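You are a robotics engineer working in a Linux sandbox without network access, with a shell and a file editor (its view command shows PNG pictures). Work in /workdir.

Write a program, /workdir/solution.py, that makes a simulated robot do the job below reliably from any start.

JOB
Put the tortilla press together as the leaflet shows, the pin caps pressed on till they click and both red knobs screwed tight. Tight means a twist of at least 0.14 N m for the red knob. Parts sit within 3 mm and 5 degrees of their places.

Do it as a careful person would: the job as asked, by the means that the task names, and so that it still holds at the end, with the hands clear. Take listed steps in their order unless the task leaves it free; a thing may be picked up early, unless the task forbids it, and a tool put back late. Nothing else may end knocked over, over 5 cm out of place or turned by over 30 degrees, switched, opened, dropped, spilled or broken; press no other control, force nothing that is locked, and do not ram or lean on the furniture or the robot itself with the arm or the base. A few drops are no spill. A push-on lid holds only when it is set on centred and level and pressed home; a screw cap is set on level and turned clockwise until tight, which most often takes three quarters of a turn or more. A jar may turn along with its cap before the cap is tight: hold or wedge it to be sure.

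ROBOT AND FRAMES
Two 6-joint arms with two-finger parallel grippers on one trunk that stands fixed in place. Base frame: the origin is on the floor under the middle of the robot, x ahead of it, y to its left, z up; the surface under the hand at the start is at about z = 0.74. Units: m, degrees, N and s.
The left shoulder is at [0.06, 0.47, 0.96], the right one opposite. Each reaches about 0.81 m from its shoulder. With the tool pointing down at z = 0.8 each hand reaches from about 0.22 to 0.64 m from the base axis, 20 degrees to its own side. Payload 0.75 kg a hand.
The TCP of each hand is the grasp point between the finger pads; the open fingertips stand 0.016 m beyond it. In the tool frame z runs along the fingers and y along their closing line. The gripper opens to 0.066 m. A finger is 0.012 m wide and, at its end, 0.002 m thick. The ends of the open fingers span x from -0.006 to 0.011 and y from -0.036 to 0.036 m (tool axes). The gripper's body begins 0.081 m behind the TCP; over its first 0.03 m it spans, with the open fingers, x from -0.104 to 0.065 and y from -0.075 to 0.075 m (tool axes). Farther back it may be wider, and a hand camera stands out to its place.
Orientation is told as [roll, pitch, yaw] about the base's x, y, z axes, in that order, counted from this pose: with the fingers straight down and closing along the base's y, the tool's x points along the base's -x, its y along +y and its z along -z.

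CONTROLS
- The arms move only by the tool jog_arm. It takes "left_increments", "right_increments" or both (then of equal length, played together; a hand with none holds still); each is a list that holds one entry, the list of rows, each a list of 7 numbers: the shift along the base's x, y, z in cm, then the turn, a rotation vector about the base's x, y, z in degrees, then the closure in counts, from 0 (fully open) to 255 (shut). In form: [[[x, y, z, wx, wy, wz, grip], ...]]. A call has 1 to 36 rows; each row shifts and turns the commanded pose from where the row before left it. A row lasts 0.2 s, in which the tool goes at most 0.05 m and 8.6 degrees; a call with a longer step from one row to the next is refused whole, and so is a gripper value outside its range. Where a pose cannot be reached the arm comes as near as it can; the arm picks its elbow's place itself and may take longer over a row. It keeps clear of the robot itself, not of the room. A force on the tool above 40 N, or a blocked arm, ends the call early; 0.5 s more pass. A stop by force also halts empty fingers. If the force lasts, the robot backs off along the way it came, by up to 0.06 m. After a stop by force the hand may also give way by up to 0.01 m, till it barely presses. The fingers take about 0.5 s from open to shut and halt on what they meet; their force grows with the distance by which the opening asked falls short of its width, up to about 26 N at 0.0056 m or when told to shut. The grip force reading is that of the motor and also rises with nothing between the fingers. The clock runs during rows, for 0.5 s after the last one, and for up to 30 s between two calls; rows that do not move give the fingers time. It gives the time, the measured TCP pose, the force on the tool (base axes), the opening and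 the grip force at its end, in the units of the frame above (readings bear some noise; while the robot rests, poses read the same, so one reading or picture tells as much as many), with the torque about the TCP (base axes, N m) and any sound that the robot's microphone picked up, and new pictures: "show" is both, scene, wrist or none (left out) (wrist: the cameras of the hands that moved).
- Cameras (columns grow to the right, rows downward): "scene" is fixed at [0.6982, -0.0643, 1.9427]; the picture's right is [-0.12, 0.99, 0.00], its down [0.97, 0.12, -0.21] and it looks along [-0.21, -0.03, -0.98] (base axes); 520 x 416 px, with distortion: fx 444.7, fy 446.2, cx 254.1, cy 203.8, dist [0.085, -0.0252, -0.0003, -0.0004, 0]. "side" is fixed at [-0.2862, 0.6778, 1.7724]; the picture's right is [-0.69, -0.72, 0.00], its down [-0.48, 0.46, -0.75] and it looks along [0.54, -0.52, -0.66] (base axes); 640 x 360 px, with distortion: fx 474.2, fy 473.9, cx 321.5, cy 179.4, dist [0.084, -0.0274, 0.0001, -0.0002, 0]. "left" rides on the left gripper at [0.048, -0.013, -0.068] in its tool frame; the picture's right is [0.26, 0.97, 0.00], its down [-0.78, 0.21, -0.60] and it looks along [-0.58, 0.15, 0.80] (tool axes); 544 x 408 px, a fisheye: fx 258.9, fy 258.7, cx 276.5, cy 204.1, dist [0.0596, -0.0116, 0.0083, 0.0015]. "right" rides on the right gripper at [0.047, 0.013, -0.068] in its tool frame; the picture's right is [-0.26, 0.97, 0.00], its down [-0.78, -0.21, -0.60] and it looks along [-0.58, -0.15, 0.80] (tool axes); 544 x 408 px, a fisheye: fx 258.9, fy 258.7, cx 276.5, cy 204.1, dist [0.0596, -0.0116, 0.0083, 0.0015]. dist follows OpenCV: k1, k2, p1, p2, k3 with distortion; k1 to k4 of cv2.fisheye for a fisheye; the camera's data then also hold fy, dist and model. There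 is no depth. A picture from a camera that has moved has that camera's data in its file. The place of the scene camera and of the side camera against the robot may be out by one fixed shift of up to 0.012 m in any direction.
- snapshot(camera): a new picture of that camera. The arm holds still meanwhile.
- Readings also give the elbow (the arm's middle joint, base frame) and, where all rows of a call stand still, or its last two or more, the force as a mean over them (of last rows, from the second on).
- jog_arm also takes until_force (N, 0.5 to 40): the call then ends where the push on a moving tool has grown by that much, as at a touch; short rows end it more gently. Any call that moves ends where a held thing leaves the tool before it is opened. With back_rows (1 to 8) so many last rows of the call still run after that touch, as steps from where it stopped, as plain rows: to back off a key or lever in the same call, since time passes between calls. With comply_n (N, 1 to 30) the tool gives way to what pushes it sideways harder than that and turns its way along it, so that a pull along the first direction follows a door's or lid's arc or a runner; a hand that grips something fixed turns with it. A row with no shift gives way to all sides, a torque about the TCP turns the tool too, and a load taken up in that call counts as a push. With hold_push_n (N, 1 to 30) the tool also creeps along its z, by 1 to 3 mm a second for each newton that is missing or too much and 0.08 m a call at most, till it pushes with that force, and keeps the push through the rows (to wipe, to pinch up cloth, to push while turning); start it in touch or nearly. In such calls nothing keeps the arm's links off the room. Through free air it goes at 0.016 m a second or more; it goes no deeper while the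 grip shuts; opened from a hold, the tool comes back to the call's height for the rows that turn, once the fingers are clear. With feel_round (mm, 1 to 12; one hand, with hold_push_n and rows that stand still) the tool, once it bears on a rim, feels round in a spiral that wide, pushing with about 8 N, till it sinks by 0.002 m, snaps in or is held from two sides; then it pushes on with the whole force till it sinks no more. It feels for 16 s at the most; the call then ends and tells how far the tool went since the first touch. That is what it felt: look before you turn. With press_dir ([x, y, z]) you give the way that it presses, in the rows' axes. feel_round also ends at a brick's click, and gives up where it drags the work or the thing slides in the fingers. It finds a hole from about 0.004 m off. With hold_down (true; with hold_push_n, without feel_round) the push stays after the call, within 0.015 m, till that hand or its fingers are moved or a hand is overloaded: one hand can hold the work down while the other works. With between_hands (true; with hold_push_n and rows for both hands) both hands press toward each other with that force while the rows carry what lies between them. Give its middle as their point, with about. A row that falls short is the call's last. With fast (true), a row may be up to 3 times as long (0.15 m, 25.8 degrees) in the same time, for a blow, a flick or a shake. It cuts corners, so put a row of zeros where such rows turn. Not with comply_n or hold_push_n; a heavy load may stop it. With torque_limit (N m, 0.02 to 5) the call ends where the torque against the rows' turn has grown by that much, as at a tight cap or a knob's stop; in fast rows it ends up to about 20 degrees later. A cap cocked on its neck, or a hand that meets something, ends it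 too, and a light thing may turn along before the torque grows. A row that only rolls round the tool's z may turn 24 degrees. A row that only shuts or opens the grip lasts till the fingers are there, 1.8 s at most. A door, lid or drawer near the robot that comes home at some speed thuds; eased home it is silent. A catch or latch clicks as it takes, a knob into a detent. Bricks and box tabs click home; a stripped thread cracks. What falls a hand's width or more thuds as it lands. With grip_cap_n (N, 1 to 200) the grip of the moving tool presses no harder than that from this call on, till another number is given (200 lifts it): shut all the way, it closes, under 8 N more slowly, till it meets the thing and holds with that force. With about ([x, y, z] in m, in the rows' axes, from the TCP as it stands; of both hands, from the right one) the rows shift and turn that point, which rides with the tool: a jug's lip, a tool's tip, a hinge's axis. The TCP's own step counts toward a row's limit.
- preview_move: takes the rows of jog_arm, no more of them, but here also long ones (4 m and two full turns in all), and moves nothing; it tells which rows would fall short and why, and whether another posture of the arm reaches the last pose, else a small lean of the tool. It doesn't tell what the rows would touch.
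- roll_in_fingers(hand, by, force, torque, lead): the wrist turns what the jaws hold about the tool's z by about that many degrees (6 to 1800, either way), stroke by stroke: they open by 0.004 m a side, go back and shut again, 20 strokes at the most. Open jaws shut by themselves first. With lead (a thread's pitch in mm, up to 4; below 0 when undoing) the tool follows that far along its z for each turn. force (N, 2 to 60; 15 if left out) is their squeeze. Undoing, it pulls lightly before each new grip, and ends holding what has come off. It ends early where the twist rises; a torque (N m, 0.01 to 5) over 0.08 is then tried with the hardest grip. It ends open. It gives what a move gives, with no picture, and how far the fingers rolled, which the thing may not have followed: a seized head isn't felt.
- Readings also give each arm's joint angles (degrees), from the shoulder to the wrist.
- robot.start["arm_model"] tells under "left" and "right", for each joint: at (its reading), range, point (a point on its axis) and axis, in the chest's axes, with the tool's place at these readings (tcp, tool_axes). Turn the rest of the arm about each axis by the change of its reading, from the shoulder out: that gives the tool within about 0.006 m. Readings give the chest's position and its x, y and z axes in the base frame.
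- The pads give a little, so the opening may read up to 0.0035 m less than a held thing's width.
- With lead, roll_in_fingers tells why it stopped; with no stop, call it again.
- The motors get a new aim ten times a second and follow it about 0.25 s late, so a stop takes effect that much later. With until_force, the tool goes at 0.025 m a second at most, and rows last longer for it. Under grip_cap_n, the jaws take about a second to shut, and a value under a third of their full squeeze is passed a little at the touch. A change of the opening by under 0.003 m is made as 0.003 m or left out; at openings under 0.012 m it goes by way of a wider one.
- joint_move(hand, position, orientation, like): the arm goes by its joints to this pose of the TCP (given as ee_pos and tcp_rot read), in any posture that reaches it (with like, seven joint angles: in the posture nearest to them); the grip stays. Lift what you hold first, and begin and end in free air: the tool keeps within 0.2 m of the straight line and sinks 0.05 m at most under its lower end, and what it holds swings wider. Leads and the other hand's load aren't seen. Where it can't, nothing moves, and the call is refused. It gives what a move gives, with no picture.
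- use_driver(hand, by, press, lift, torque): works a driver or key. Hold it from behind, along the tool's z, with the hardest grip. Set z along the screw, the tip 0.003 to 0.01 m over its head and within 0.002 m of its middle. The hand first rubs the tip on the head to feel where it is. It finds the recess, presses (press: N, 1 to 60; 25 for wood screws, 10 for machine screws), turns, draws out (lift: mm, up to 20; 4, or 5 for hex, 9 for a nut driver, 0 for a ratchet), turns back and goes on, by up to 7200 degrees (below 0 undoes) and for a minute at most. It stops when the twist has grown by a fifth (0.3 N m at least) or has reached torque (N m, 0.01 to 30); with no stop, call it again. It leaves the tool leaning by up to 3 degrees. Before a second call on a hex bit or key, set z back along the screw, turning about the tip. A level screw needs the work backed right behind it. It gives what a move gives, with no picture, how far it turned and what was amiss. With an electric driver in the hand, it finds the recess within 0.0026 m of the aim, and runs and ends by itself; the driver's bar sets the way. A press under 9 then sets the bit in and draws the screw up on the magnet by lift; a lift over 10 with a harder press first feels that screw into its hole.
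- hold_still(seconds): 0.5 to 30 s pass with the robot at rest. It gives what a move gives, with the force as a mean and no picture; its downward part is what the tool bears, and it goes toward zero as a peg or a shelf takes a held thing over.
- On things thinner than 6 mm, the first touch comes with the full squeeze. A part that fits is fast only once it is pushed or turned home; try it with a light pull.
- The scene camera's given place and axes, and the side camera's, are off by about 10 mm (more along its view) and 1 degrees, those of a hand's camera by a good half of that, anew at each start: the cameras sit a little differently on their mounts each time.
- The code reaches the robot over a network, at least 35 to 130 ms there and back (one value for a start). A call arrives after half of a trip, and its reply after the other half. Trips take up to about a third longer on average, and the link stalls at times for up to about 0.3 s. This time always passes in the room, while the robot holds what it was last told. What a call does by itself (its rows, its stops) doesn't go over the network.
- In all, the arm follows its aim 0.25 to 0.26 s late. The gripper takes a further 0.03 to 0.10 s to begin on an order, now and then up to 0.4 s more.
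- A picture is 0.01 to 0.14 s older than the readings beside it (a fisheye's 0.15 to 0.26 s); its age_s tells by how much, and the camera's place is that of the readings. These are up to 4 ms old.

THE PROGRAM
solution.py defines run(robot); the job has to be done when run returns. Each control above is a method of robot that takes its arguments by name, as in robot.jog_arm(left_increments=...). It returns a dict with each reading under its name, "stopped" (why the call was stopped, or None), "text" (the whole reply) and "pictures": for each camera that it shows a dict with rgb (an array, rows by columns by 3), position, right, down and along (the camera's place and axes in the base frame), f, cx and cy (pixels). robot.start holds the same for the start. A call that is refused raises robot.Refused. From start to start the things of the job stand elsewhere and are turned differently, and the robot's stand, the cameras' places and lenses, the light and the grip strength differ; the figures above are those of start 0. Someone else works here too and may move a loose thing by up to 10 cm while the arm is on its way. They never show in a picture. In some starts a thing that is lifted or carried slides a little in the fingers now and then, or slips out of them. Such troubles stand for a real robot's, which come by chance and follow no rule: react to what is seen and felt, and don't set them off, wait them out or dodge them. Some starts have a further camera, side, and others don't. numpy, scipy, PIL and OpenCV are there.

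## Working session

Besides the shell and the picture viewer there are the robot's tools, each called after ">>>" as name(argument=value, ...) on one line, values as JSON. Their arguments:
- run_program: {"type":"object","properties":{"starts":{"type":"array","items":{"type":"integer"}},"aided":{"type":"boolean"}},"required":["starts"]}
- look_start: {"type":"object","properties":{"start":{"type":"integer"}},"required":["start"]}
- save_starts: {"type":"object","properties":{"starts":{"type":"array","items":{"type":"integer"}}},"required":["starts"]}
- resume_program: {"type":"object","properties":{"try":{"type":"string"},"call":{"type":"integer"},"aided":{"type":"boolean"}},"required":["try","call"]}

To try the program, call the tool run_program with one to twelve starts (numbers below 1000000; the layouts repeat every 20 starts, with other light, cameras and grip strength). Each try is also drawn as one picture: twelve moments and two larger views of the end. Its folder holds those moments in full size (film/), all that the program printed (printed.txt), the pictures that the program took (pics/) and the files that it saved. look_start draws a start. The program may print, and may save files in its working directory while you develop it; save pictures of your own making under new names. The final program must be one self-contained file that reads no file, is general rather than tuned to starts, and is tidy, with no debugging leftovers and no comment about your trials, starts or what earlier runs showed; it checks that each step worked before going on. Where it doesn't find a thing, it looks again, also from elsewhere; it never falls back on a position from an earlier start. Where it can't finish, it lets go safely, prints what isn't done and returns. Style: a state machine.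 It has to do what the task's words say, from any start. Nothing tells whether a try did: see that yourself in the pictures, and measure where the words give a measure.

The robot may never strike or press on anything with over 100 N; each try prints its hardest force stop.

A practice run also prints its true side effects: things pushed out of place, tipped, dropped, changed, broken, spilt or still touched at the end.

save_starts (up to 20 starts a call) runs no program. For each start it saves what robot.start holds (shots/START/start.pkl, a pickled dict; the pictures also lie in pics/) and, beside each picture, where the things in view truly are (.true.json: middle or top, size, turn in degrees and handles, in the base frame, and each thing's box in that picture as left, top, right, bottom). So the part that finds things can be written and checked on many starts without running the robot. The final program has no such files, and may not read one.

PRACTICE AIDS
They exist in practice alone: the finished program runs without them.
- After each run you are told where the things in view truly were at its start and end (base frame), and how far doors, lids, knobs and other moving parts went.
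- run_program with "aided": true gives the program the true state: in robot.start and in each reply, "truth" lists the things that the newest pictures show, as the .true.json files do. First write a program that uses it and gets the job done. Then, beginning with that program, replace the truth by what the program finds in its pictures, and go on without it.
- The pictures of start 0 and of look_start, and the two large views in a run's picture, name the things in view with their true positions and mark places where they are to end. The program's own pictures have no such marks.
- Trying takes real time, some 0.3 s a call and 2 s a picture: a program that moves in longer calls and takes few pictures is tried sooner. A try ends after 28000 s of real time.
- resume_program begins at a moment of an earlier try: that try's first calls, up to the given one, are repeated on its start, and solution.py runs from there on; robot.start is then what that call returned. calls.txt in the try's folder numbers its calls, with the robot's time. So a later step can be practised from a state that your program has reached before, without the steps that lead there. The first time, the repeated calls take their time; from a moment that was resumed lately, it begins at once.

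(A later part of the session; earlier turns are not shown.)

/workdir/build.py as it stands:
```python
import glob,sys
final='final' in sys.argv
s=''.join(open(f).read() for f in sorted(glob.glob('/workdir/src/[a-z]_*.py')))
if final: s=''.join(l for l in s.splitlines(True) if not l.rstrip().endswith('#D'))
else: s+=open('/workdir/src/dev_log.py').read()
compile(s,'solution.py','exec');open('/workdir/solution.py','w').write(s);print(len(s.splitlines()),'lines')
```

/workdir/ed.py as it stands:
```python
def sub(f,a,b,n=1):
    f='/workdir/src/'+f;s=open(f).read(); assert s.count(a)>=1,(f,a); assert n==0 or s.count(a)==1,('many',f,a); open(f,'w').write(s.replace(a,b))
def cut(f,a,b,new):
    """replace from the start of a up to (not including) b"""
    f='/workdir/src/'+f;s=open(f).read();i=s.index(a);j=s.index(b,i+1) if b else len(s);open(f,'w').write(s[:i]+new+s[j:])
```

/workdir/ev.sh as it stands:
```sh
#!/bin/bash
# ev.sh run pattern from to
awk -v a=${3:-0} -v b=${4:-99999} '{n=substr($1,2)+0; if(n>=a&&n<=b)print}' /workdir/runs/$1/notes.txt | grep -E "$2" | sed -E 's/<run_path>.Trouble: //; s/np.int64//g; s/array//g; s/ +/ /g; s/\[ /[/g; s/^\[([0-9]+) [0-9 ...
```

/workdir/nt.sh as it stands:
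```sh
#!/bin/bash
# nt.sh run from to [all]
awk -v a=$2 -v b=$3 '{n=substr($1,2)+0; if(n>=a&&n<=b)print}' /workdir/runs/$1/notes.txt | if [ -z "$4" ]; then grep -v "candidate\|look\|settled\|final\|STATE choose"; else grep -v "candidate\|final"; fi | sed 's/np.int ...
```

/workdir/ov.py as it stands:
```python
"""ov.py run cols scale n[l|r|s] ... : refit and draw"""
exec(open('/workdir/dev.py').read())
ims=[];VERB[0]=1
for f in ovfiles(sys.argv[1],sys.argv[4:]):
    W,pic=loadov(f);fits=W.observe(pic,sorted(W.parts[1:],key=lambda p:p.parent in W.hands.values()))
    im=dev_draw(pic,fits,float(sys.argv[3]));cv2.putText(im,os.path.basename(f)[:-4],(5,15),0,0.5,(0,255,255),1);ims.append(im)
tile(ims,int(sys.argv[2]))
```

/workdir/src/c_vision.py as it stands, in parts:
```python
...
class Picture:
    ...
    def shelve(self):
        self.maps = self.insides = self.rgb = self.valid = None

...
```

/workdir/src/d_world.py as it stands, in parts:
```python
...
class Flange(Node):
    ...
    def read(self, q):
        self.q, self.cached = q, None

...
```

```bash
cd /workdir; cat t14.py | head -30; grep -n "class Picture" -A62 src/c_vision.py
```

```text
exec(open('/workdir/dev.py').read())
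def note(*a):
    if a[0]=='calibrate':print(*a)
for run in sys.argv[1:]:
    R=Replay(run);j=Job(R);W=j.world;t=time.time()
    j.survey();print('%.0fs'%(time.time()-t),errs(W,int(run.split('start')[1])))
12:class Picture:
13-    """One camera picture with the robot's state at that time. Colours are judged against the tablecloth's."""
14-
15-    def __init__(self, camera, data, state, tone=None):
16-        self.camera, self.state = camera, state
17-        self.focal, self.centre = np.float32([[data["f"], data["fy"]], [data["cx"], data["cy"]]])
18-        self.dist, self.fisheye = data["dist"], data["model"] == "fisheye"
19-        self.raw = data["rgb"]
20-        self.size = np.array(self.raw.shape[1::-1])
21-        self.tone, self.maps = tone, None
22-
23-    def develop(self):
24-        """Work out the smoothed picture and how much each pixel looks like each colour."""
25-        if self.maps:
26-            return
27-        rgb = cv2.GaussianBlur(self.raw.astype(np.float32), (0, 0), 0.65)
28-        log = np.log(rgb + 6)
29-        red, yellow = log[..., 0] - log[..., 1], log[..., 1] - log[..., 2]
30-        if self.tone is None:
31-            cloth = (red < 0.02) & (yellow < 0.1) & (rgb[..., 1] > 70)
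32-        else:
33-            cloth = (np.abs(red - self.tone[0]) < 0.07) & (np.abs(yellow - self.tone[1]) < 0.09) & (rgb[..., 1] > 70)
34-        if cloth.sum() > (50 if self.tone is None else 8000):
35-            self.tone = [float(np.median(v[cloth])) for v in (red, yellow, rgb[..., 1])]
36-        self.tone = self.tone or [-0.15, -0.08, 170.0]
37-        red, yellow, light = red - self.tone[0], yellow - self.tone[1], rgb.max(2) / self.tone[2]
38-        lit = ramp(light, 0.07, 0.14)
39-        scarlet = ramp(red - 0.8 * np.maximum(yellow - 0.2, 0), 0.6, 0.85) * lit
40-        green = ramp(yellow - 2 * red, 0.35, 0.6) * ramp(-red, -0.06, 0.06) * lit
41-        warmth = red + 0.3 * np.minimum(yellow, red) - 0.14 * ramp(-light, -0.45, -0.25)
42-        wood = ramp(warmth, 0.24, 0.37) * (1 - ramp(red, 0.9, 1.1)) * lit
43-        paper = ramp(red, 0.09, 0.15) * ramp(-red, -0.34, -0.27) * ramp(-yellow, -0.33, -0.26) * ramp(light, 0.55, 0.7)
44-        cloth = ramp(-red, -0.2, -0.1) * (1 - green) * ramp(light, 0.25, 0.4)
45-        self.maps = [wood, scarlet, green, paper, np.ones_like(wood), cloth]
46-        self.rgb = rgb * (170 / self.tone[2])
47-        dim = 0.45 * ramp(-light, -0.3, -0.2)
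48-        glossy = [np.maximum(m, cv2.dilate(m, np.ones((9, 9))) * (1 - cloth) * 0.7) for m in (scarlet, green)]
49-        brown = np.maximum(wood, 0.7 * ramp(red, 0.2, 0.3) * ramp(-red, -1.1, -0.9) * ramp(light, 0.15, 0.25))
50-        self.insides = [np.maximum(m, dim * (1 - cloth)) for m in (brown, *glossy)] + self.maps[PAPER:]
51-        self.valid = np.zeros_like(wood)
52-        self.valid[2:-2, 2:-2] = 1
53-        if self.fisheye:
54-            rows, columns = np.indices(wood.shape)
55-            self.valid *= np.hypot(columns - self.centre[0], rows - self.centre[1]) < 0.525 * self.size[0]
56-
57-    def shelve(self):
58-        self.maps = self.insides = self.rgb = self.valid = None
59-
60-    def project(self, points):
61-        """Pixels of points given in the camera's frame."""
62-        x, y, z = points[..., 0], points[..., 1], points[..., 2]
63-        k, r = self.dist, np.hypot(x, y) + 1e-9
64-        if self.fisheye:
65-            t = np.minimum(np.arctan2(r, z), 1.7)
66-            s = t * t
67-            gain = t * (1 + s * (k[0] + s * (k[1] + s * (k[2] + s * k[3])))) / r
68-        else:
69-            t = np.minimum(r / np.maximum(z, 1e-3), 1.2)
70-            gain = t * (1 + t * t * (k[0] + t * t * k[1])) / r
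71-        return points[..., :2] * gain[..., None] * self.focal + self.centre
72-
73-    def shows(self, uv):
74-        inside = np.all((uv > 2) & (uv < self.size - 3), -1)
```

```bash
cd /workdir; export OMP_NUM_THREADS=1; /usr/bin/time -v python3 t14.py 024_start17 2>&1 | grep -i "Maximum res\|^[0-9]*s" | cut -c1-300; python3 -c "
import resource,numpy,scipy.spatial,cv2
from scipy.spatial.transform import Rotation
print(resource.getrusage(0).ru_maxrss/1024)"; python3 - <<'E'
exec(open('/workdir/dev.py').read())
import resource;print(resource.getrusage(0).ru_maxrss/1024)
E
sed -n 108,135p src/e_search.py; grep -n "shelve\|develop" src/*.py; free -m
```

```text
76.82421875
208.02734375
    TURNS = {"plate": (0, 90, 180, 270), "tall": (0, 45, 90, 135), "short": (0, 45, 90, 135), "cap": (0, 90, 180, 270)}

    def __init__(self, world, pictures):
        self.world, self.pictures, self.now = world, pictures, world.state
        for picture in pictures:
            picture.develop()
        self.renew()

    def renew(self):
        self.views = [View(self.world, p) for p in self.pictures]
        self.world.set_state(self.now)

    def each_picture(self):
        for picture in self.pictures:
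            self.world.set_state(picture.state)
            yield picture
        self.world.set_state(self.now)

    def floor(self, xy, below):
        """Height of what a loose part would rest on: the table, or one of the broad parts below."""
        height = np.full(xy.shape[:-1], TABLE)
        for part in below:
            T, (centre, half) = part.pose(), part.shape.boxes[0]
            over = np.all(np.abs((xy - T[:2, 3]) @ T[:2, :2]) < (0.13 if part.kind == "base" else half[0], half[1]), -1)
            height = np.where(over, np.maximum(height, T[2, 3] + centre[2] + half[2]), height)
        return height

    def candidate(self, kind, area=TABLE_AREA, fallen=False, rests=None):
src/c_vision.py:23:    def develop(self):
src/c_vision.py:57:    def shelve(self):
src/d_world.py:150:        picture.develop()
src/dev_log.py:3:# ---- development only
src/e_search.py:113:            picture.develop()
               total        used        free      shared  buff/cache   available
Mem:            3984         407        3454          13         361        3576
Swap:              0           0           0
```

```bash
cd /workdir; export OMP_NUM_THREADS=1; python3 - <<'E'
exec(open('/workdir/ed.py').read())
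sub('c_vision.py','''    def shelve(self):
        self.maps = self.insides = self.rgb = self.valid = None

''','')
E
rm -rf src_old5; cp -r src src_old8; python3 build.py; ls -la solution.py; du -sh runs; df -h /workdir | tail -1
```

```text
2815 lines
-rw-r--r-- 1 agent agent 146421 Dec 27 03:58 solution.py
6.3G	runs
/dev/vda        252G  8.1G   74G  10% /
```

>>> run_program(starts=[47,50,55,58,46,57,54,41,42,43])

```text
start 47: the program ran to its end; ended at 1662 s after 1011 calls; force stops 0; side effects: none; picture: runs/025_start47/film.png
truly, at the start (base frame, m): press base middle [0.529, -0.113, 0.756], turned -98.0 degrees; short upright middle [0.464, -0.417, 0.781], turned -49.0 degrees; tall upright middle [0.344, 0.034, 0.795], turned 174.0 degrees; short upright middle [0.362, -0.193, 0.781], turned 44.0 degrees; tall upright middle [0.487, 0.191, 0.795], turned 140.0 degrees; pressing plate middle [0.611, -0.421, 0.763], turned 97.0 degrees; press lever middle [0.69, 0.288, 0.759], turned -171.0 degrees; hinge pin middle [0.445, 0.335, 0.761], turned -75.0 degrees; hinge pin middle [0.46, 0.281, 0.761], turned -75.0 degrees; red knob middle [0.348, -0.276, 0.758], turned -93.0 degrees; red knob middle [0.444, 0.12, 0.758], turned 4.0 degrees; pin cap middle [0.294, -0.353, 0.751], turned -62.0 degrees; pin cap middle [0.302, -0.471, 0.751], turned -60.0 degrees; pin rest middle [0.455, 0.309, 0.751], turned -75.0 degrees
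truly, at the end (base frame, m): press base middle [0.374, -0.012, 0.756], turned -179.0 degrees; short upright middle [0.265, -0.04, 0.781], turned 1.0 degrees; tall upright middle [0.484, -0.036, 0.795], turned -179.0 degrees; short upright middle [0.264, 0.012, 0.781], turned 1.0 degrees; tall upright middle [0.483, 0.016, 0.795], turned 1.0 degrees; pressing plate middle [0.354, -0.011, 0.795], turned -179.0 degrees; press lever middle [0.358, -0.012, 0.837], turned -180.0 degrees; hinge pin middle [0.483, -0.009, 0.832], turned -179.0 degrees; hinge pin middle [0.264, -0.013, 0.804], turned -179.0 degrees; red knob middle [0.238, -0.013, 0.864], turned 80.0 degrees; red knob middle [0.427, 0.048, 0.808], turned 49.0 degrees; pin cap middle [0.484, -0.056, 0.832], turned -179.0 degrees; pin cap middle [0.265, -0.06, 0.804], turned -179.0 degrees; pin rest middle [0.455, 0.311, 0.751], turned -75.0 degrees
Setback: the cap lies the other way round.
The press is put together.

start 50: the program ran to its end; ended at 2010 s after 1269 calls; force stops 0; side effects: none; picture: runs/025_start50/film.png
truly, at the start (base frame, m): press base middle [0.492, -0.005, 0.756], turned -88.0 degrees; short upright middle [0.54, -0.186, 0.781], turned 170.0 degrees; tall upright middle [0.291, -0.017, 0.795], turned -113.0 degrees; short upright middle [0.29, -0.069, 0.781], turned 161.0 degrees; tall upright middle [0.569, 0.288, 0.795], turned 146.0 degrees; pressing plate middle [0.619, -0.445, 0.763], turned -154.0 degrees; press lever middle [0.632, 0.18, 0.759], turned -94.0 degrees; hinge pin middle [0.426, 0.302, 0.761], turned -91.0 degrees; hinge pin middle [0.425, 0.246, 0.761], turned -91.0 degrees; red knob middle [0.481, -0.266, 0.758], turned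 -164.0 degrees; red knob middle [0.363, 0.146, 0.758], turned -179.0 degrees; pin cap middle [0.399, -0.361, 0.751], turned -130.0 degrees; pin cap middle [0.401, -0.44, 0.751], turned -113.0 degrees; pin rest middle [0.428, 0.274, 0.751], turned -91.0 degrees
truly, at the end (base frame, m): press base middle [0.371, -0.021, 0.756], turned 1.0 degrees; short upright middle [0.261, 0.004, 0.781], turned -180.0 degrees; tall upright middle [0.481, 0.006, 0.795], turned -179.0 degrees; short upright middle [0.261, -0.048, 0.781], turned -179.0 degrees; tall upright middle [0.481, -0.046, 0.795], turned -180.0 degrees; pressing plate middle [0.351, -0.021, 0.795], turned -180.0 degrees; press lever middle [0.355, -0.022, 0.837], turned 180.0 degrees; hinge pin middle [0.481, -0.019, 0.832], turned -179.0 degrees; hinge pin middle [0.261, -0.021, 0.804], turned -180.0 degrees; red knob middle [0.235, -0.022, 0.864], turned 137.0 degrees; red knob middle [0.425, 0.038, 0.808], turned -175.0 degrees; pin cap middle [0.261, -0.068, 0.804], turned -180.0 degrees; pin cap middle [0.481, -0.067, 0.832], turned -179.0 degrees; pin rest middle [0.428, 0.277, 0.751], turned -93.0 degrees
The press is put together.

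start 55: the program ran to its end; ended at 1737 s after 1047 calls; force stops 0; side effects: none; picture: runs/025_start55/film.png
truly, at the start (base frame, m): press base middle [0.442, -0.102, 0.756], turned 94.0 degrees; short upright middle [0.626, -0.171, 0.781], turned -34.0 degrees; tall upright middle [0.56, 0.07, 0.795], turned -100.0 degrees; short upright middle [0.627, -0.08, 0.781], turned -59.0 degrees; tall upright middle [0.627, 0.07, 0.795], turned -143.0 degrees; pressing plate middle [0.671, -0.47, 0.763], turned -47.0 degrees; press lever middle [0.688, 0.273, 0.759], turned 158.0 degrees; hinge pin middle [0.45, 0.328, 0.761], turned -87.0 degrees; hinge pin middle [0.452, 0.272, 0.761], turned -87.0 degrees; red knob middle [0.553, -0.295, 0.758], turned 166.0 degrees; red knob middle [0.238, 0.116, 0.758], turned 96.0 degrees; pin cap middle [0.273, -0.344, 0.751], turned -127.0 degrees; pin cap middle [0.342, -0.421, 0.751], turned -51.0 degrees
truly, at the end (base frame, m): press base middle [0.367, 0.006, 0.756], turned 6.0 degrees; short upright middle [0.26, -0.031, 0.781], turned 6.0 degrees; tall upright middle [0.473, 0.043, 0.795], turned -174.0 degrees; short upright middle [0.255, 0.021, 0.781], turned 6.0 degrees; tall upright middle [0.479, -0.008, 0.795], turned -174.0 degrees; pressing plate middle [0.347, 0.005, 0.795], turned -174.0 degrees; press lever middle [0.351, 0.004, 0.837], turned -174.0 degrees; hinge pin middle [0.476, 0.019, 0.832], turned -174.0 degrees; hinge pin middle [0.258, -0.004, 0.804], turned -174.0 degrees; red knob middle [0.232, -0.008, 0.864], turned -107.0 degrees; red knob middle [0.416, 0.07, 0.808], turned -58.0 degrees; pin cap middle [0.263, -0.051, 0.804], turned -174.0 degrees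; pin cap middle [0.481, -0.027, 0.832], turned -174.0 degrees; pin rest middle [0.454, 0.299, 0.751], turned -87.0 degrees
The press is put together.

start 58: the program ran to its end; ended at 1684 s after 1030 calls; force stops 0; side effects: none; picture: runs/025_start58/film.png
truly, at the start (base frame, m): press base middle [0.513, -0.045, 0.756], turned 4.0 degrees; short upright middle [0.379, -0.235, 0.781], turned 99.0 degrees; tall upright middle [0.467, 0.326, 0.795], turned 25.0 degrees; short upright middle [0.318, -0.418, 0.781], turned 84.0 degrees; tall upright middle [0.333, 0.105, 0.795], turned 3.0 degrees; pressing plate middle [0.57, -0.428, 0.763], turned -70.0 degrees; press lever middle [0.691, 0.219, 0.759], turned -160.0 degrees; hinge pin middle [0.447, 0.234, 0.761], turned -91.0 degrees; hinge pin middle [0.447, 0.178, 0.761], turned -91.0 degrees; red knob middle [0.313, -0.119, 0.758], turned 174.0 degrees; red knob middle [0.226, 0.266, 0.758], turned 62.0 degrees; pin cap middle [0.37, -0.299, 0.751], turned -76.0 degrees; pin cap middle [0.356, -0.352, 0.751], turned -109.0 degrees; pin rest middle [0.449, 0.206, 0.751], turned -91.0 degrees
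truly, at the end (base frame, m): press base middle [0.381, -0.009, 0.756], turned 0.0 degrees; short upright middle [0.272, 0.018, 0.781], turned 180.0 degrees; tall upright middle [0.491, 0.016, 0.795], turned 0.0 degrees; short upright middle [0.271, -0.035, 0.781], turned 180.0 degrees; tall upright middle [0.491, -0.036, 0.795], turned 0.0 degrees; pressing plate middle [0.361, -0.008, 0.795], turned -180.0 degrees; press lever middle [0.365, -0.01, 0.837], turned 179.0 degrees; hinge pin middle [0.491, -0.009, 0.832], turned 179.0 degrees; hinge pin middle [0.271, -0.007, 0.804], turned 180.0 degrees; red knob middle [0.436, 0.051, 0.808], turned -85.0 degrees; red knob middle [0.245, -0.009, 0.864], turned -156.0 degrees; pin cap middle [0.271, -0.054, 0.804], turned 180.0 degrees; pin cap middle [0.49, -0.056, 0.832], turned 179.0 degrees; pin rest middle [0.449, 0.205, 0.751], turned -90.0 degrees
Setback: the plate isn't where it was.
The press is put together.

start 46: the program ran to its end; ended at 998 s after 584 calls; force stops 2, the hardest at 52 N; side effects: none; picture: runs/025_start46/film.png
truly, at the start (base frame, m): press base middle [0.397, -0.068, 0.756], turned -3.0 degrees; short upright middle [0.505, -0.543, 0.781], turned 127.0 degrees; tall upright middle [0.593, 0.009, 0.795], turned 19.0 degrees; short upright middle [0.573, -0.1, 0.781], turned -122.0 degrees; tall upright middle [0.638, -0.055, 0.795], turned 76.0 degrees; pressing plate middle [0.566, -0.331, 0.763], turned -172.0 degrees; press lever middle [0.653, 0.361, 0.759], turned 92.0 degrees; hinge pin middle [0.461, 0.344, 0.761], turned -73.0 degrees; hinge pin middle [0.477, 0.291, 0.761], turned -73.0 degrees; red knob middle [0.417, -0.328, 0.758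], turned -176.0 degrees; red knob middle [0.399, 0.112, 0.758], turned -9.0 degrees; pin cap middle [0.326, -0.358, 0.751], turned -122.0 degrees; pin cap middle [0.369, -0.335, 0.751], turned -119.0 degrees; pin rest middle [0.471, 0.318, 0.751], turned -73.0 degrees
truly, at the end (base frame, m): press base middle [0.579, -0.083, 0.756], turned 30.0 degrees; short upright middle [0.467, -0.117, 0.781], turned 31.0 degrees; tall upright middle [0.661, -0.007, 0.795], turned 30.0 degrees; short upright middle [0.495, -0.161, 0.781], turned -149.0 degrees; tall upright middle [0.687, -0.052, 0.795], turned 29.0 degrees; pressing plate middle [0.558, -0.09, 0.795], turned -147.0 degrees; press lever middle [0.653, 0.361, 0.759], turned 92.0 degrees; hinge pin middle [0.46, 0.344, 0.761], turned -72.0 degrees; hinge pin middle [0.481, -0.137, 0.804], turned -147.0 degrees; red knob middle [0.417, -0.328, 0.758], turned -176.0 degrees; red knob middle [0.399, 0.112, 0.758], turned -9.0 degrees; pin cap middle [0.507, -0.177, 0.804], turned -147.0 degrees; pin cap middle [0.369, -0.335, 0.751], turned -119.0 degrees; pin rest middle [0.471, 0.318, 0.751], turned -72.0 degrees
Setback: the base isn't where it was.
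Setback: stopped in row 4 (left hand): the force on the tool passed its limit at 40 N (the readings are from after the stop) (hand on the other arm); the commanded pose is now the measured one.
Setback: stopped in row 4 (right hand): the force on the tool passed its limit at 52 N (the readings are from after the stop); the commanded pose is now the measured one.
Setback: stopped in row 14 (right hand): the held thing left the tool; the commanded pose is now the measured one.
Setback: no hand can get the cap.
Setback: no hand can get the cap.
Setback: no hand can get the cap.
Setback: no hand can get the cap.
Setback: no hand can get the cap.
Setback: no hand can get the cap.
Not done: plate's cap, lever, lever's pin, lever's cap, plate's knob, lever's knob.

start 57: the program ran to its end; ended at 1717 s after 1023 calls; force stops 0; side effects: none; picture: runs/025_start57/film.png
truly, at the start (base frame, m): press base middle [0.485, -0.016, 0.756], turned -93.0 degrees; short upright middle [0.354, -0.179, 0.781], turned 6.0 degrees; tall upright middle [0.34, -0.048, 0.795], turned 114.0 degrees; short upright middle [0.604, -0.246, 0.781], turned 121.0 degrees; tall upright middle [0.203, 0.117, 0.795], turned 95.0 degrees; pressing plate middle [0.679, -0.468, 0.763], turned -63.0 degrees; press lever middle [0.635, 0.117, 0.759], turned 91.0 degrees; hinge pin middle [0.449, 0.317, 0.761], turned -60.0 degrees; hinge pin middle [0.477, 0.268, 0.761], turned -60.0 degrees; red knob middle [0.342, -0.384, 0.758], turned -156.0 degrees; red knob middle [0.572, 0.206, 0.758], turned 19.0 degrees; pin cap middle [0.443, -0.304, 0.751], turned -73.0 degrees; pin cap middle [0.422, -0.358, 0.751], turned -109.0 degrees; pin rest middle [0.465, 0.294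, 0.751], turned -60.0 degrees
truly, at the end (base frame, m): press base middle [0.388, 0.002, 0.756], turned -179.0 degrees; short upright middle [0.278, -0.025, 0.781], turned 0.0 degrees; tall upright middle [0.498, -0.023, 0.795], turned -179.0 degrees; short upright middle [0.277, 0.027, 0.781], turned -180.0 degrees; tall upright middle [0.497, 0.029, 0.795], turned -179.0 degrees; pressing plate middle [0.368, 0.003, 0.795], turned -180.0 degrees; press lever middle [0.372, 0.0, 0.837], turned -180.0 degrees; hinge pin middle [0.497, 0.004, 0.832], turned -179.0 degrees; hinge pin middle [0.278, 0.003, 0.804], turned -179.0 degrees; red knob middle [0.252, 0.0, 0.864], turned 36.0 degrees; red knob middle [0.443, 0.061, 0.808], turned -82.0 degrees; pin cap middle [0.498, -0.044, 0.832], turned -179.0 degrees; pin cap middle [0.278, -0.044, 0.804], turned -179.0 degrees; pin rest middle [0.465, 0.295, 0.751], turned -61.0 degrees
The press is put together.

start 54: the program ran to its end; ended at 1696 s after 1016 calls; force stops 0; side effects: none; picture: runs/025_start54/film.png
truly, at the start (base frame, m): press base middle [0.488, -0.028, 0.756], turned -2.0 degrees; short upright middle [0.26, -0.411, 0.781], turned 73.0 degrees; tall upright middle [0.274, 0.225, 0.795], turned 87.0 degrees; short upright middle [0.468, -0.297, 0.781], turned -49.0 degrees; tall upright middle [0.54, 0.175, 0.795], turned 96.0 degrees; pressing plate middle [0.639, -0.462, 0.763], turned -111.0 degrees; press lever middle [0.706, 0.324, 0.759], turned -130.0 degrees; hinge pin middle [0.463, 0.282, 0.761], turned -96.0 degrees; hinge pin middle [0.457, 0.227, 0.761], turned -96.0 degrees; red knob middle [0.413, -0.198, 0.758], turned -56.0 degrees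; red knob middle [0.222, 0.091, 0.758], turned -85.0 degrees; pin cap middle [0.411, -0.378, 0.751], turned -75.0 degrees; pin cap middle [0.45, -0.484, 0.751], turned -124.0 degrees; pin rest middle [0.462, 0.254, 0.751], turned -96.0 degrees; leaflet middle [0.763, -0.065, 0.873], turned -90.0 degrees
truly, at the end (base frame, m): press base middle [0.38, -0.012, 0.756], turned 2.0 degrees; short upright middle [0.269, 0.01, 0.781], turned 2.0 degrees; tall upright middle [0.49, -0.034, 0.795], turned -178.0 degrees; short upright middle [0.271, -0.042, 0.781], turned 2.0 degrees; tall upright middle [0.488, 0.018, 0.795], turned 2.0 degrees; pressing plate middle [0.36, -0.013, 0.795], turned -178.0 degrees; press lever middle [0.362, -0.012, 0.837], turned -178.0 degrees; hinge pin middle [0.488, -0.006, 0.832], turned -178.0 degrees; hinge pin middle [0.27, -0.015, 0.804], turned -178.0 degrees; red knob middle [0.243, -0.016, 0.864], turned 60.0 degrees; red knob middle [0.434, 0.047, 0.808], turned 21.0 degrees; pin cap middle [0.272, -0.062, 0.804], turned -178.0 degrees; pin cap middle [0.49, -0.053, 0.832], turned -178.0 degrees; pin rest middle [0.463, 0.255, 0.751], turned -97.0 degrees
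Setback: can't make out the base.
The press is put together.

start 41: the program ran to its end; ended at 1651 s after 1000 calls; force stops 0; side effects: none; picture: runs/025_start41/film.png
truly, at the start (base frame, m): press base middle [0.409, -0.05, 0.756], turned 161.0 degrees; short upright middle [0.337, -0.466, 0.781], turned -8.0 degrees; tall upright middle [0.74, 0.231, 0.795], turned -20.0 degrees; short upright middle [0.612, -0.059, 0.781], turned -88.0 degrees; tall upright middle [0.685, 0.313, 0.795], turned -166.0 degrees; pressing plate middle [0.648, -0.443, 0.763], turned -98.0 degrees; press lever middle [0.619, 0.235, 0.759], turned -90.0 degrees; hinge pin middle [0.432, 0.328, 0.761], turned -68.0 degrees; hinge pin middle [0.453, 0.276, 0.761], turned -68.0 degrees; red knob middle [0.437, -0.257, 0.758], turned 159.0 degrees; red knob middle [0.559, 0.139, 0.758], turned -27.0 degrees; pin cap middle [0.3, -0.387, 0.751], turned -100.0 degrees; pin cap middle [0.473, -0.473, 0.751], turned -88.0 degrees; pin rest middle [0.444, 0.303, 0.751], turned -68.0 degrees
truly, at the end (base frame, m): press base middle [0.374, 0.002, 0.756], turned 180.0 degrees; short upright middle [0.264, -0.024, 0.781], turned 0.0 degrees; tall upright middle [0.483, -0.025, 0.795], turned 180.0 degrees; short upright middle [0.264, 0.028, 0.781], turned 180.0 degrees; tall upright middle [0.483, 0.027, 0.795], turned 180.0 degrees; pressing plate middle [0.354, 0.003, 0.795], turned 180.0 degrees; press lever middle [0.356, 0.0, 0.837], turned 180.0 degrees; hinge pin middle [0.482, 0.002, 0.832], turned 180.0 degrees; hinge pin middle [0.264, 0.003, 0.804], turned 180.0 degrees; red knob middle [0.237, 0.001, 0.864], turned -112.0 degrees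; red knob middle [0.429, 0.06, 0.808], turned 88.0 degrees; pin cap middle [0.482, -0.045, 0.832], turned 180.0 degrees; pin cap middle [0.264, -0.044, 0.804], turned 180.0 degrees; pin rest middle [0.444, 0.302, 0.751], turned -67.0 degrees
Setback: the cap lies the other way round.
The press is put together.

start 42: the program ran to its end; ended at 1739 s after 1095 calls; force stops 0; side effects: none; picture: runs/025_start42/film.png
truly, at the start (base frame, m): press base middle [0.502, -0.117, 0.756], turned -95.0 degrees; short upright middle [0.633, -0.289, 0.781], turned -81.0 degrees; tall upright middle [0.284, 0.178, 0.795], turned 66.0 degrees; short upright middle [0.39, -0.371, 0.781], turned 65.0 degrees; tall upright middle [0.559, 0.063, 0.795], turned -110.0 degrees; pressing plate middle [0.642, -0.476, 0.763], turned -53.0 degrees; press lever middle [0.539, 0.175, 0.759], turned -8.0 degrees; hinge pin middle [0.388, 0.328, 0.761], turned -90.0 degrees; hinge pin middle [0.388, 0.272, 0.761], turned -90.0 degrees; red knob middle [0.346, -0.209, 0.758], turned -20.0 degrees; red knob middle [0.332, -0.132, 0.758], turned 174.0 degrees; pin cap middle [0.284, -0.359, 0.751], turned -105.0 degrees; pin cap middle [0.467, -0.344, 0.751], turned -73.0 degrees; pin rest middle [0.39, 0.3, 0.751], turned -90.0 degrees
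truly, at the end (base frame, m): press base middle [0.364, 0.02, 0.756], turned -179.0 degrees; short upright middle [0.253, 0.044, 0.781], turned 1.0 degrees; tall upright middle [0.474, -0.003, 0.795], turned -179.0 degrees; short upright middle [0.254, -0.008, 0.781], turned -179.0 degrees; tall upright middle [0.473, 0.048, 0.795], turned -179.0 degrees; pressing plate middle [0.344, 0.021, 0.795], turned -179.0 degrees; press lever middle [0.348, 0.021, 0.837], turned -179.0 degrees; hinge pin middle [0.474, 0.024, 0.832], turned -179.0 degrees; hinge pin middle [0.254, 0.019, 0.804], turned -179.0 degrees; red knob middle [0.334, 0.213, 0.758], turned -102.0 degrees; red knob middle [0.418, 0.081, 0.808], turned 150.0 degrees; pin cap middle [0.474, -0.023, 0.832], turned -179.0 degrees; pin cap middle [0.255, -0.028, 0.804], turned -179.0 degrees; pin rest middle [0.39, 0.302, 0.751], turned -91.0 degrees
Setback: the knob isn't where it was.
Setback: the knob isn't where it was.
Setback: the lever doesn't go between its uprights.
Setback: the cap lies the other way round.
Setback: the knob isn't where it was.
Setback: the knob isn't where it was.
Setback: the knob isn't where it was.
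Setback: the knob isn't where it was.
Setback: the knob isn't where it was.
Setback: the knob isn't where it was.
Setback: the knob isn't where it was.
Setback: the knob isn't where it was.
Setback: the knob isn't where it was.
Not done: lever's knob.

start 43: the program ran to its end; ended at 1729 s after 1085 calls; force stops 0; side effects: none; picture: runs/025_start43/film.png
truly, at the start (base frame, m): press base middle [0.49, -0.1, 0.756], turned -90.0 degrees; short upright middle [0.488, -0.541, 0.781], turned -46.0 degrees; tall upright middle [0.43, 0.127, 0.795], turned 103.0 degrees; short upright middle [0.312, -0.196, 0.781], turned -100.0 degrees; tall upright middle [0.32, -0.035, 0.795], turned -180.0 degrees; pressing plate middle [0.535, -0.358, 0.763], turned 89.0 degrees; press lever middle [0.625, 0.138, 0.759], turned -91.0 degrees; hinge pin middle [0.492, 0.284, 0.761], turned -104.0 degrees; hinge pin middle [0.479, 0.229, 0.761], turned -104.0 degrees; red knob middle [0.342, -0.454, 0.758], turned 56.0 degrees; red knob middle [0.375, 0.125, 0.758], turned 40.0 degrees; pin cap middle [0.407, -0.439, 0.751], turned -124.0 degrees; pin cap middle [0.288, -0.42, 0.751], turned -90.0 degrees; pin rest middle [0.488, 0.256, 0.751], turned -104.0 degrees
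truly, at the end (base frame, m): press base middle [0.374, 0.014, 0.756], turned -173.0 degrees; short upright middle [0.262, 0.026, 0.781], turned 7.0 degrees; tall upright middle [0.486, 0.002, 0.795], turned -173.0 degrees; short upright middle [0.268, -0.025, 0.781], turned 7.0 degrees; tall upright middle [0.479, 0.053, 0.795], turned -173.0 degrees; pressing plate middle [0.355, 0.012, 0.795], turned -173.0 degrees; press lever middle [0.357, 0.011, 0.837], turned -173.0 degrees; hinge pin middle [0.482, 0.028, 0.832], turned -173.0 degrees; hinge pin middle [0.265, 0.002, 0.804], turned -173.0 degrees; red knob middle [0.238, -0.004, 0.864], turned 25.0 degrees; red knob middle [0.423, 0.079, 0.808], turned 60.0 degrees; pin cap middle [0.487, -0.019, 0.832], turned -173.0 degrees; pin cap middle [0.271, -0.045, 0.804], turned -173.0 degrees; pin rest middle [0.488, 0.257, 0.751], turned -105.0 degrees
Setback: no clear way for the left hand.
The press is put together.
```

```bash
cd /workdir; W=230 ./ev.sh 025_start46 "TROUBLE|STOPPED|TEXT|shifted|gripped|carry|drag " | tail -32 | cut -c1-230
```

```text
409 carry pin cost 5.3 direct 5.3 ((0), (5)) []
413 shifted rest left 0.37 2.2 -> 0.77 1.0 [1.062 2.202 3.89 -0.057 0.018 0.016]
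416 gripped pin 20.5 force 33.3
462 carry cap cost 4.3 direct 4.3 ((1), (12)) []
462 carry cap cost 12.4 direct 1001.4 ((1), (2)) [([0.49 , -0.424])]
470 gripped cap 21.1 force 33.0
481 gripped pin 20.5 force 33.2
503 shifted short right 0.50 1.6 -> 0.93 1.9 [-1.134 0.995 0.039 0.107 0.282 0.554]
503 shifted short right 0.63 1.7 -> 0.93 1.7 [-0.986 0.525 0.21 0.155 0.696 0.478]
511 STOPPED stopped in row 4 (left hand): the force on the tool passed its limit at 40 N (the readings are from after the stop) (hand on the other arm)
511 TEXT ['heard: snap', 'stopped in row 4 (left hand): the force on the tool passed its limit at 40 N (the readings are from after the stop) (hand on the other arm)']
511 TROUBLE stopped in row 4 (left hand): the force on the tool passed its limit at 40 N (the readings are from after the stop) (hand on the other arm) ['fit', 'fit_cap', 'press_on', 'press', 'push', 'play']
519 STOPPED stopped in row 4 (right hand): the force on the tool passed its limit at 52 N (the readings are from after the stop)
519 TEXT ['stopped in row 4 (right hand): the force on the tool passed its limit at 52 N (the readings are from after the stop)']
519 TROUBLE stopped in row 4 (right hand): the force on the tool passed its limit at 52 N (the readings are from after the stop) ['recover', 'free_hand', 'put_down', 'align', 'line', 'follow', 'play']
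520 STOPPED stopped in row 14 (right hand): the held thing left the tool
520 TEXT ['stopped in row 14 (right hand): the held thing left the tool']
520 TROUBLE stopped in row 14 (right hand): the held thing left the tool ['recover', 'free_hand', 'put_down', 'bring', 'travel', 'follow', 'play']
540 carry cap cost 2000.7 direct 2000.7 ((1), (12)) []
542 shifted short right 0.45 2.0 -> 0.92 1.8 [-2.179 -3.02 -2.401 0.209 1.054 -1.064]
542 TROUBLE no hand can get the cap ['plan', 'set_aside', 'start_moving']
544 carry cap cost 2001.5 direct 2001.5 ((1), (13)) []
546 shifted plate right 0.38 3.4 -> 0.84 2.6 [-1.778 -4.489 -2.437 -0.135 1.294 -2.326]
546 TROUBLE no hand can get the cap ['plan', 'set_aside', 'start_moving']
550 carry cap cost 2000.7 direct 2000.7 ((1), (4)) []
552 TROUBLE no hand can get the cap ['plan', 'set_aside', 'start_moving']
572 carry cap cost 2000.5 direct 2000.5 ((1), (12)) []
574 TROUBLE no hand can get the cap ['plan', 'set_aside', 'start_moving']
576 carry cap cost 2000.6 direct 2000.6 ((1), (12)) []
578 TROUBLE no hand can get the cap ['plan', 'set_aside', 'start_moving']
580 carry cap cost 2000.7 direct 2000.7 ((1), (4)) []
582 TROUBLE no hand can get the cap ['plan', 'set_aside', 'start_moving']
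```

```bash
cd /workdir; W=200 ./ev.sh 025_start42 "TROUBLE|STOPPED|shifted|carry knob|missing|found" | cut -c1-200 | head -50
```

```text
18 carry knob cost 18.4 direct 2000.1 ((1), (0)) [([0.245, -0.183]), ([0.494, 0.463])]
18 carry knob cost 8.4 direct 2000.1 ((0), (5)) [([0.554, 0.554])]
20 TROUBLE the knob isn't where it was ['take', 'pick_up', 'grab', 'reach_for', 'sight']
22 missing ['knob']
38 carry knob cost 18.7 direct 2000.3 ((1), (4)) [([0.363, 0.151])]
38 carry knob cost 7.9 direct 2000.8 ((0), (6)) [([0.45 , 0.526])]
61 carry knob cost 19.0 direct 2000.4 ((1), (10)) [([0.346, 0.155])]
81 TROUBLE the knob isn't where it was ['take', 'put_down', 'stand', 'sight']
83 missing ['knob']
193 shifted knob right 0.57 0.9 -> 0.80 1.7 [2.111 -5.397 -6.213 -0.106 -1.19 0.989]
267 shifted knob left 0.74 4.7 -> 0.79 1.3 [6.318 0.685 1.099 0.319 0.077 -1.79 ]
303 shifted tall left 0.62 2.0 -> 0.98 3.1 [-2.562 -0.309 -0.797 0.335 -1.426 0.665]
307 shifted tall left 0.94 4.6 -> 0.91 3.4 [-1.798 -2.272 -0.972 -0.839 0.229 0.59 ]
404 shifted rest left 0.47 2.8 -> 0.71 1.7 [-0.049 2.736 6.108 -0.133 -0.379 0.241]
450 shifted knob right 0.52 0.9 -> 0.76 1.1 [2.699 0.897 4.743 -0.008 -0.031 0.026]
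457 shifted rest scene 0.48 1.2 -> 0.80 1.5 [3.079 7.495 -2.524 0.027 0.205 0.614]
613 shifted pin right 0.52 0.3 -> 0.72 1.1 [-0.817 -0.013 -0.283 -0.726 -5.446 1.315]
664 TROUBLE the lever doesn't go between its uprights ['fit', 'fit_bar', 'pass_gate']
670 shifted pin left 0.47 1.8 -> 0.91 1.2 [-1.043 1.615 2.235 -0.408 4.189 -2.885]
691 shifted pin right 0.46 0.3 -> 0.75 0.7 [-0.19 -1.064 -2.625 -0.242 -2.096 0.752]
725 shifted pin left 0.59 2.3 -> 0.97 1.0 [0.442 0.771 0.851 -0.266 2.544 -1.029]
740 shifted tall right 0.61 0.2 -> 0.89 2.5 [1.779 -0.889 -0.058 0.729 1.409 0.73 ]
781 TROUBLE the cap lies the other way round ['take', 'pick_up', 'grab', 'reach_for', 'target']
845 shifted tall left 0.08 2.0 -> 0.92 1.2 [-2.211 -0.316 -0.559 0.274 0.228 0.264]
861 shifted rest left 0.59 1.4 -> 0.75 0.5 [-1.237 0.25 -0.012 -0.105 -0.03 0.665]
864 carry knob cost 1.0 direct 1.0 ((0), (0)) []
864 carry knob cost 1.0 direct 1.0 ((0), (0)) []
1050 carry knob cost 0.2 direct 0.2 ((0), (0)) []
1053 TROUBLE the knob isn't where it was ['take', 'pick_up', 'grab', 'reach_for', 'sight']
1055 carry knob cost 0.5 direct 0.5 ((0), (0)) []
1058 TROUBLE the knob isn't where it was ['take', 'pick_up', 'grab', 'reach_for', 'sight']
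1060 carry knob cost 0.2 direct 0.2 ((0), (0)) []
1063 TROUBLE the knob isn't where it was ['take', 'pick_up', 'grab', 'reach_for', 'sight']
1065 carry knob cost 0.2 direct 0.2 ((0), (0)) []
1068 TROUBLE the knob isn't where it was ['take', 'pick_up', 'grab', 'reach_for', 'sight']
1070 carry knob cost 0.9 direct 0.9 ((0), (0)) []
1073 TROUBLE the knob isn't where it was ['take', 'pick_up', 'grab', 'reach_for', 'sight']
1075 carry knob cost 1.1 direct 1.1 ((0), (0)) []
1078 TROUBLE the knob isn't where it was ['take', 'pick_up', 'grab', 'reach_for', 'sight']
1080 carry knob cost 0.9 direct 0.9 ((0), (0)) []
1083 TROUBLE the knob isn't where it was ['take', 'pick_up', 'grab', 'reach_for', 'sight']
1085 carry knob cost 0.1 direct 0.1 ((0), (0)) []
1088 TROUBLE the knob isn't where it was ['take', 'pick_up', 'grab', 'reach_for', 'sight']
1090 carry knob cost 0.7 direct 0.7 ((0), (0)) []
1093 TROUBLE the knob isn't where it was ['take', 'pick_up', 'grab', 'reach_for', 'sight']
```

```bash
cd /workdir; export OMP_NUM_THREADS=1; W=210 ./nt.sh 025_start46 481 521 | cut -c1-210; W=200 ./nt.sh 025_start42 1048 1060 all | cut -c1-200; python3 ov.py 025_start42 3 0.7 1052 1053 1055 20 81 1058; ls runs/025_start42/ov | grep "^105"
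```

```text
[481 801] gripped pin 20.5 force 33.2
[482 802] align cap 0 21.7 [-2.283 -6.667 -19.919 0.381 0.701 0.505] []
[484 804] align cap 1 2.8 [0.683 1.238 2.133 -0.179 -0.107 0.329] []
[485 805] align cap 0 7.4 [0.09 11.909 -5.608 -0.319 -0.149 0.319] []
[491 810] align cap 1 2.1 [0.779 1.636 1.374 0.301 -0.307 0.037] []
[498 817] press 1.5 at [0.3 8. 2.1] rot [0.1 0. 0.3] lead [0.3 8. 2.1] at [1.2 -1.2 1.6] rot [-0.1 0.3 0.1] lead [1. -1.2 1.4] [396.827 -9.115]
[499 818] press 3.0 at [0.1 7.7 0.8] rot [0.1 0. 0.3] lead [0.1 7.7 0.8] at [1.1 -1. 1.7] rot [-0.2 0.6 -0.1] lead [1.2 -1. 1.3] [396.827 -9.115]
[500 820] press 4.5 at [0.4 6.9 1. ] rot [0.2 0.2 0.4] lead [0.5 6.9 0.9] at [0.9 -1.1 1.6] rot [-0.2 0.7 -0.1] lead [1. -1.1 1.3] [396.827 -9.115]
[501 821] press 6.0 at [1.9 3.7 1.4] rot [-0.2 0.2 0.2] lead [1.9 3.7 1.4] at [1.6 1.8 3.3] rot [0.1 0.9 -0.3] lead [2.1 1.8 3.5] [396.827 -9.115]
[503 823] shifted short right 0.50 1.6 -> 0.93 1.9 [-1.134 0.995 0.039 0.107 0.282 0.554]
[503 823] shifted short right 0.63 1.7 -> 0.93 1.7 [-0.986 0.525 0.21 0.155 0.696 0.478]
[503 823] press 7.5 at [-1.7 1.4 0.6] rot [-0.1 0.4 -0.5] lead [-1.8 1.4 0.6] at [-0.7 -1.8 3.3] rot [-0. 0.6 -0.1] lead [-0.6 -1.8 3.2] [397.839 -10.225]
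[504 825] press 9.0 at [-1.1 1.8 0.8] rot [0. 0.2 -0.5] lead [-1.2 1.8 0.8] at [-0.5 -1.2 3.9] rot [0.1 0.4 -0.1] lead [-0.3 -1.2 4. ] [397.839 -10.225]
[505 827] press 11.0 at [-2.1 2. 1.3] rot [0. 0.3 -0.3] lead [-2.1 2. 1.3] at [-0.9 -0.7 4.1] rot [0.3 0.6 0.1] lead [-1. -0.7 4.6] [397.839 -10.225]
[506 828] press 13.0 at [-2.8 1.6 1.7] rot [-0. 0.4 -0.4] lead [-2.9 1.6 1.8] at [-2.1 -0.9 4.5] rot [0.3 0.6 -0. ] lead [-2.1 -0.9 5.1] [397.839 -10.225]
[507 829] press 15.0 at [-3.3 1.7 2.1] rot [0. 0.4 -0.5] lead [-3.4 1.7 2.1] at [-2.5 -0.5 5. ] rot [0.5 0.6 -0.1] lead [-2.4 -0.5 5.7] [397.839 -10.225]
[508 831] press 17.0 at [-3.9 1.7 2.8] rot [0.1 0.4 -0.6] lead [-4. 1.7 2.8] at [-3.2 -0.6 5.4] rot [0.5 0.5 -0.1] lead [-3. -0.6 6.2] [397.839 -10.225]
[509 832] press 19.0 at [-4.9 2. 2.9] rot [0.1 0.6 -0.4] lead [-5. 2. 2.9] at [-4.1 -0.1 5.9] rot [0.6 0.7 -0.1] lead [-4. -0.1 6.8] [397.839 -10.225]
[510 833] press 21.0 at [-5.9 2.1 3.4] rot [0.1 0.8 -0.4] lead [-5.9 2.1 3.4] at [-5.1 -0.2 6.1] rot [0.6 1. -0. ] lead [-5.1 -0.3 7. ] [397.839 -10.225]
[511 835] STOPPED stopped in row 4 (left hand): the force on the tool passed its limit at 40 N (the readings are from after the stop) (hand on the other arm); the commanded pose is now the measured one
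[511 835] TEXT ['heard: snap', 'stopped in row 4 (left hand): the force on the tool passed its limit at 40 N (the readings are from after the stop) (hand on the other arm); the commanded pose is now the measure
[511 835] TROUBLE <run_path>.Trouble: stopped in row 4 (left hand): the force on the tool passed its limit at 40 N (the readings are from after the stop) (hand on the other arm); the commanded pose is now the m
[511 835] == STATE recover
[514 839] left pin at [-2.7 -0.6 -0.1] rot [0. 0. 0.] lead [-2.7 -0.6 -0. ]
[518 851] align cap 0 28.5 [-3.994 -0.514 -26.976 -1.462 0.066 0.566] []
[519 853] STOPPED stopped in row 4 (right hand): the force on the tool passed its limit at 52 N (the readings are from after the stop); the commanded pose is now the measured one
[519 853] TEXT ['stopped in row 4 (right hand): the force on the tool passed its limit at 52 N (the readings are from after the stop); the commanded pose is now the measured one']
[519 853] TROUBLE <run_path>.Trouble: stopped in row 4 (right hand): the force on the tool passed its limit at 52 N (the readings are from after the stop); the commanded pose is now the measured one ['run', 're
[519 853] == STATE recover
[520 857] STOPPED stopped in row 14 (right hand): the held thing left the tool; the commanded pose is now the measured one
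[520 857] TEXT ['stopped in row 14 (right hand): the held thing left the tool; the commanded pose is now the measured one']
[520 857] TROUBLE <run_path>.Trouble: stopped in row 14 (right hand): the held thing left the tool; the commanded pose is now the measured one ['run', 'recover', 'free_hand', 'put_down', 'bring', 'travel', 'fol
[520 857] == STATE recover
[520 857] == STATE take_stock
[1050 1658] look scene 
[1050 1658] == STATE plan
[1050 1658] carry knob cost 0.2 direct 0.2 ((0), (0)) []
[1050 1658] == STATE take
[1052 1663] look left base:1.00/44/0.7 rest:0.74/108/3.0 plate:1.00/43/1.0 !knob:0.49/54/1.1
[1053 1664] look left base:1.00/44/1.1 rest:0.76/108/0.9 plate:1.00/43/0.6 !knob:0.47/54/1.4
[1053 1664] TROUBLE <run_path>.Trouble: the knob isn't where it was ['run', 'take', 'pick_up', 'grab', 'reach_for', 'sight']
[1053 1664] == STATE recover
[1053 1664] == STATE take_stock
[1055 1667] look scene 
[1055 1667] == STATE plan
[1055 1667] carry knob cost 0.5 direct 0.5 ((0), (0)) []
[1055 1667] == STATE take
[1057 1672] look left base:1.00/45/0.6 rest:0.77/110/1.6 plate:1.00/45/0.7 !knob:0.45/54/1.7
[1058 1673] look left base:1.00/45/0.8 rest:0.77/111/0.8 plate:1.00/45/0.5 !knob:0.49/54/1.5
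[1058 1673] TROUBLE <run_path>.Trouble: the knob isn't where it was ['run', 'take', 'pick_up', 'grab', 'reach_for', 'sight']
[1058 1673] == STATE recover
[1058 1673] == STATE take_stock
[1060 1676] look scene 
[1060 1676] == STATE plan
[1060 1676] carry knob cost 0.2 direct 0.2 ((0), (0)) []
[1060 1676] == STATE take
1050_scene.pkl
1052_left.pkl
1053_left.pkl
1055_scene.pkl
1057_left.pkl
1058_left.pkl
```

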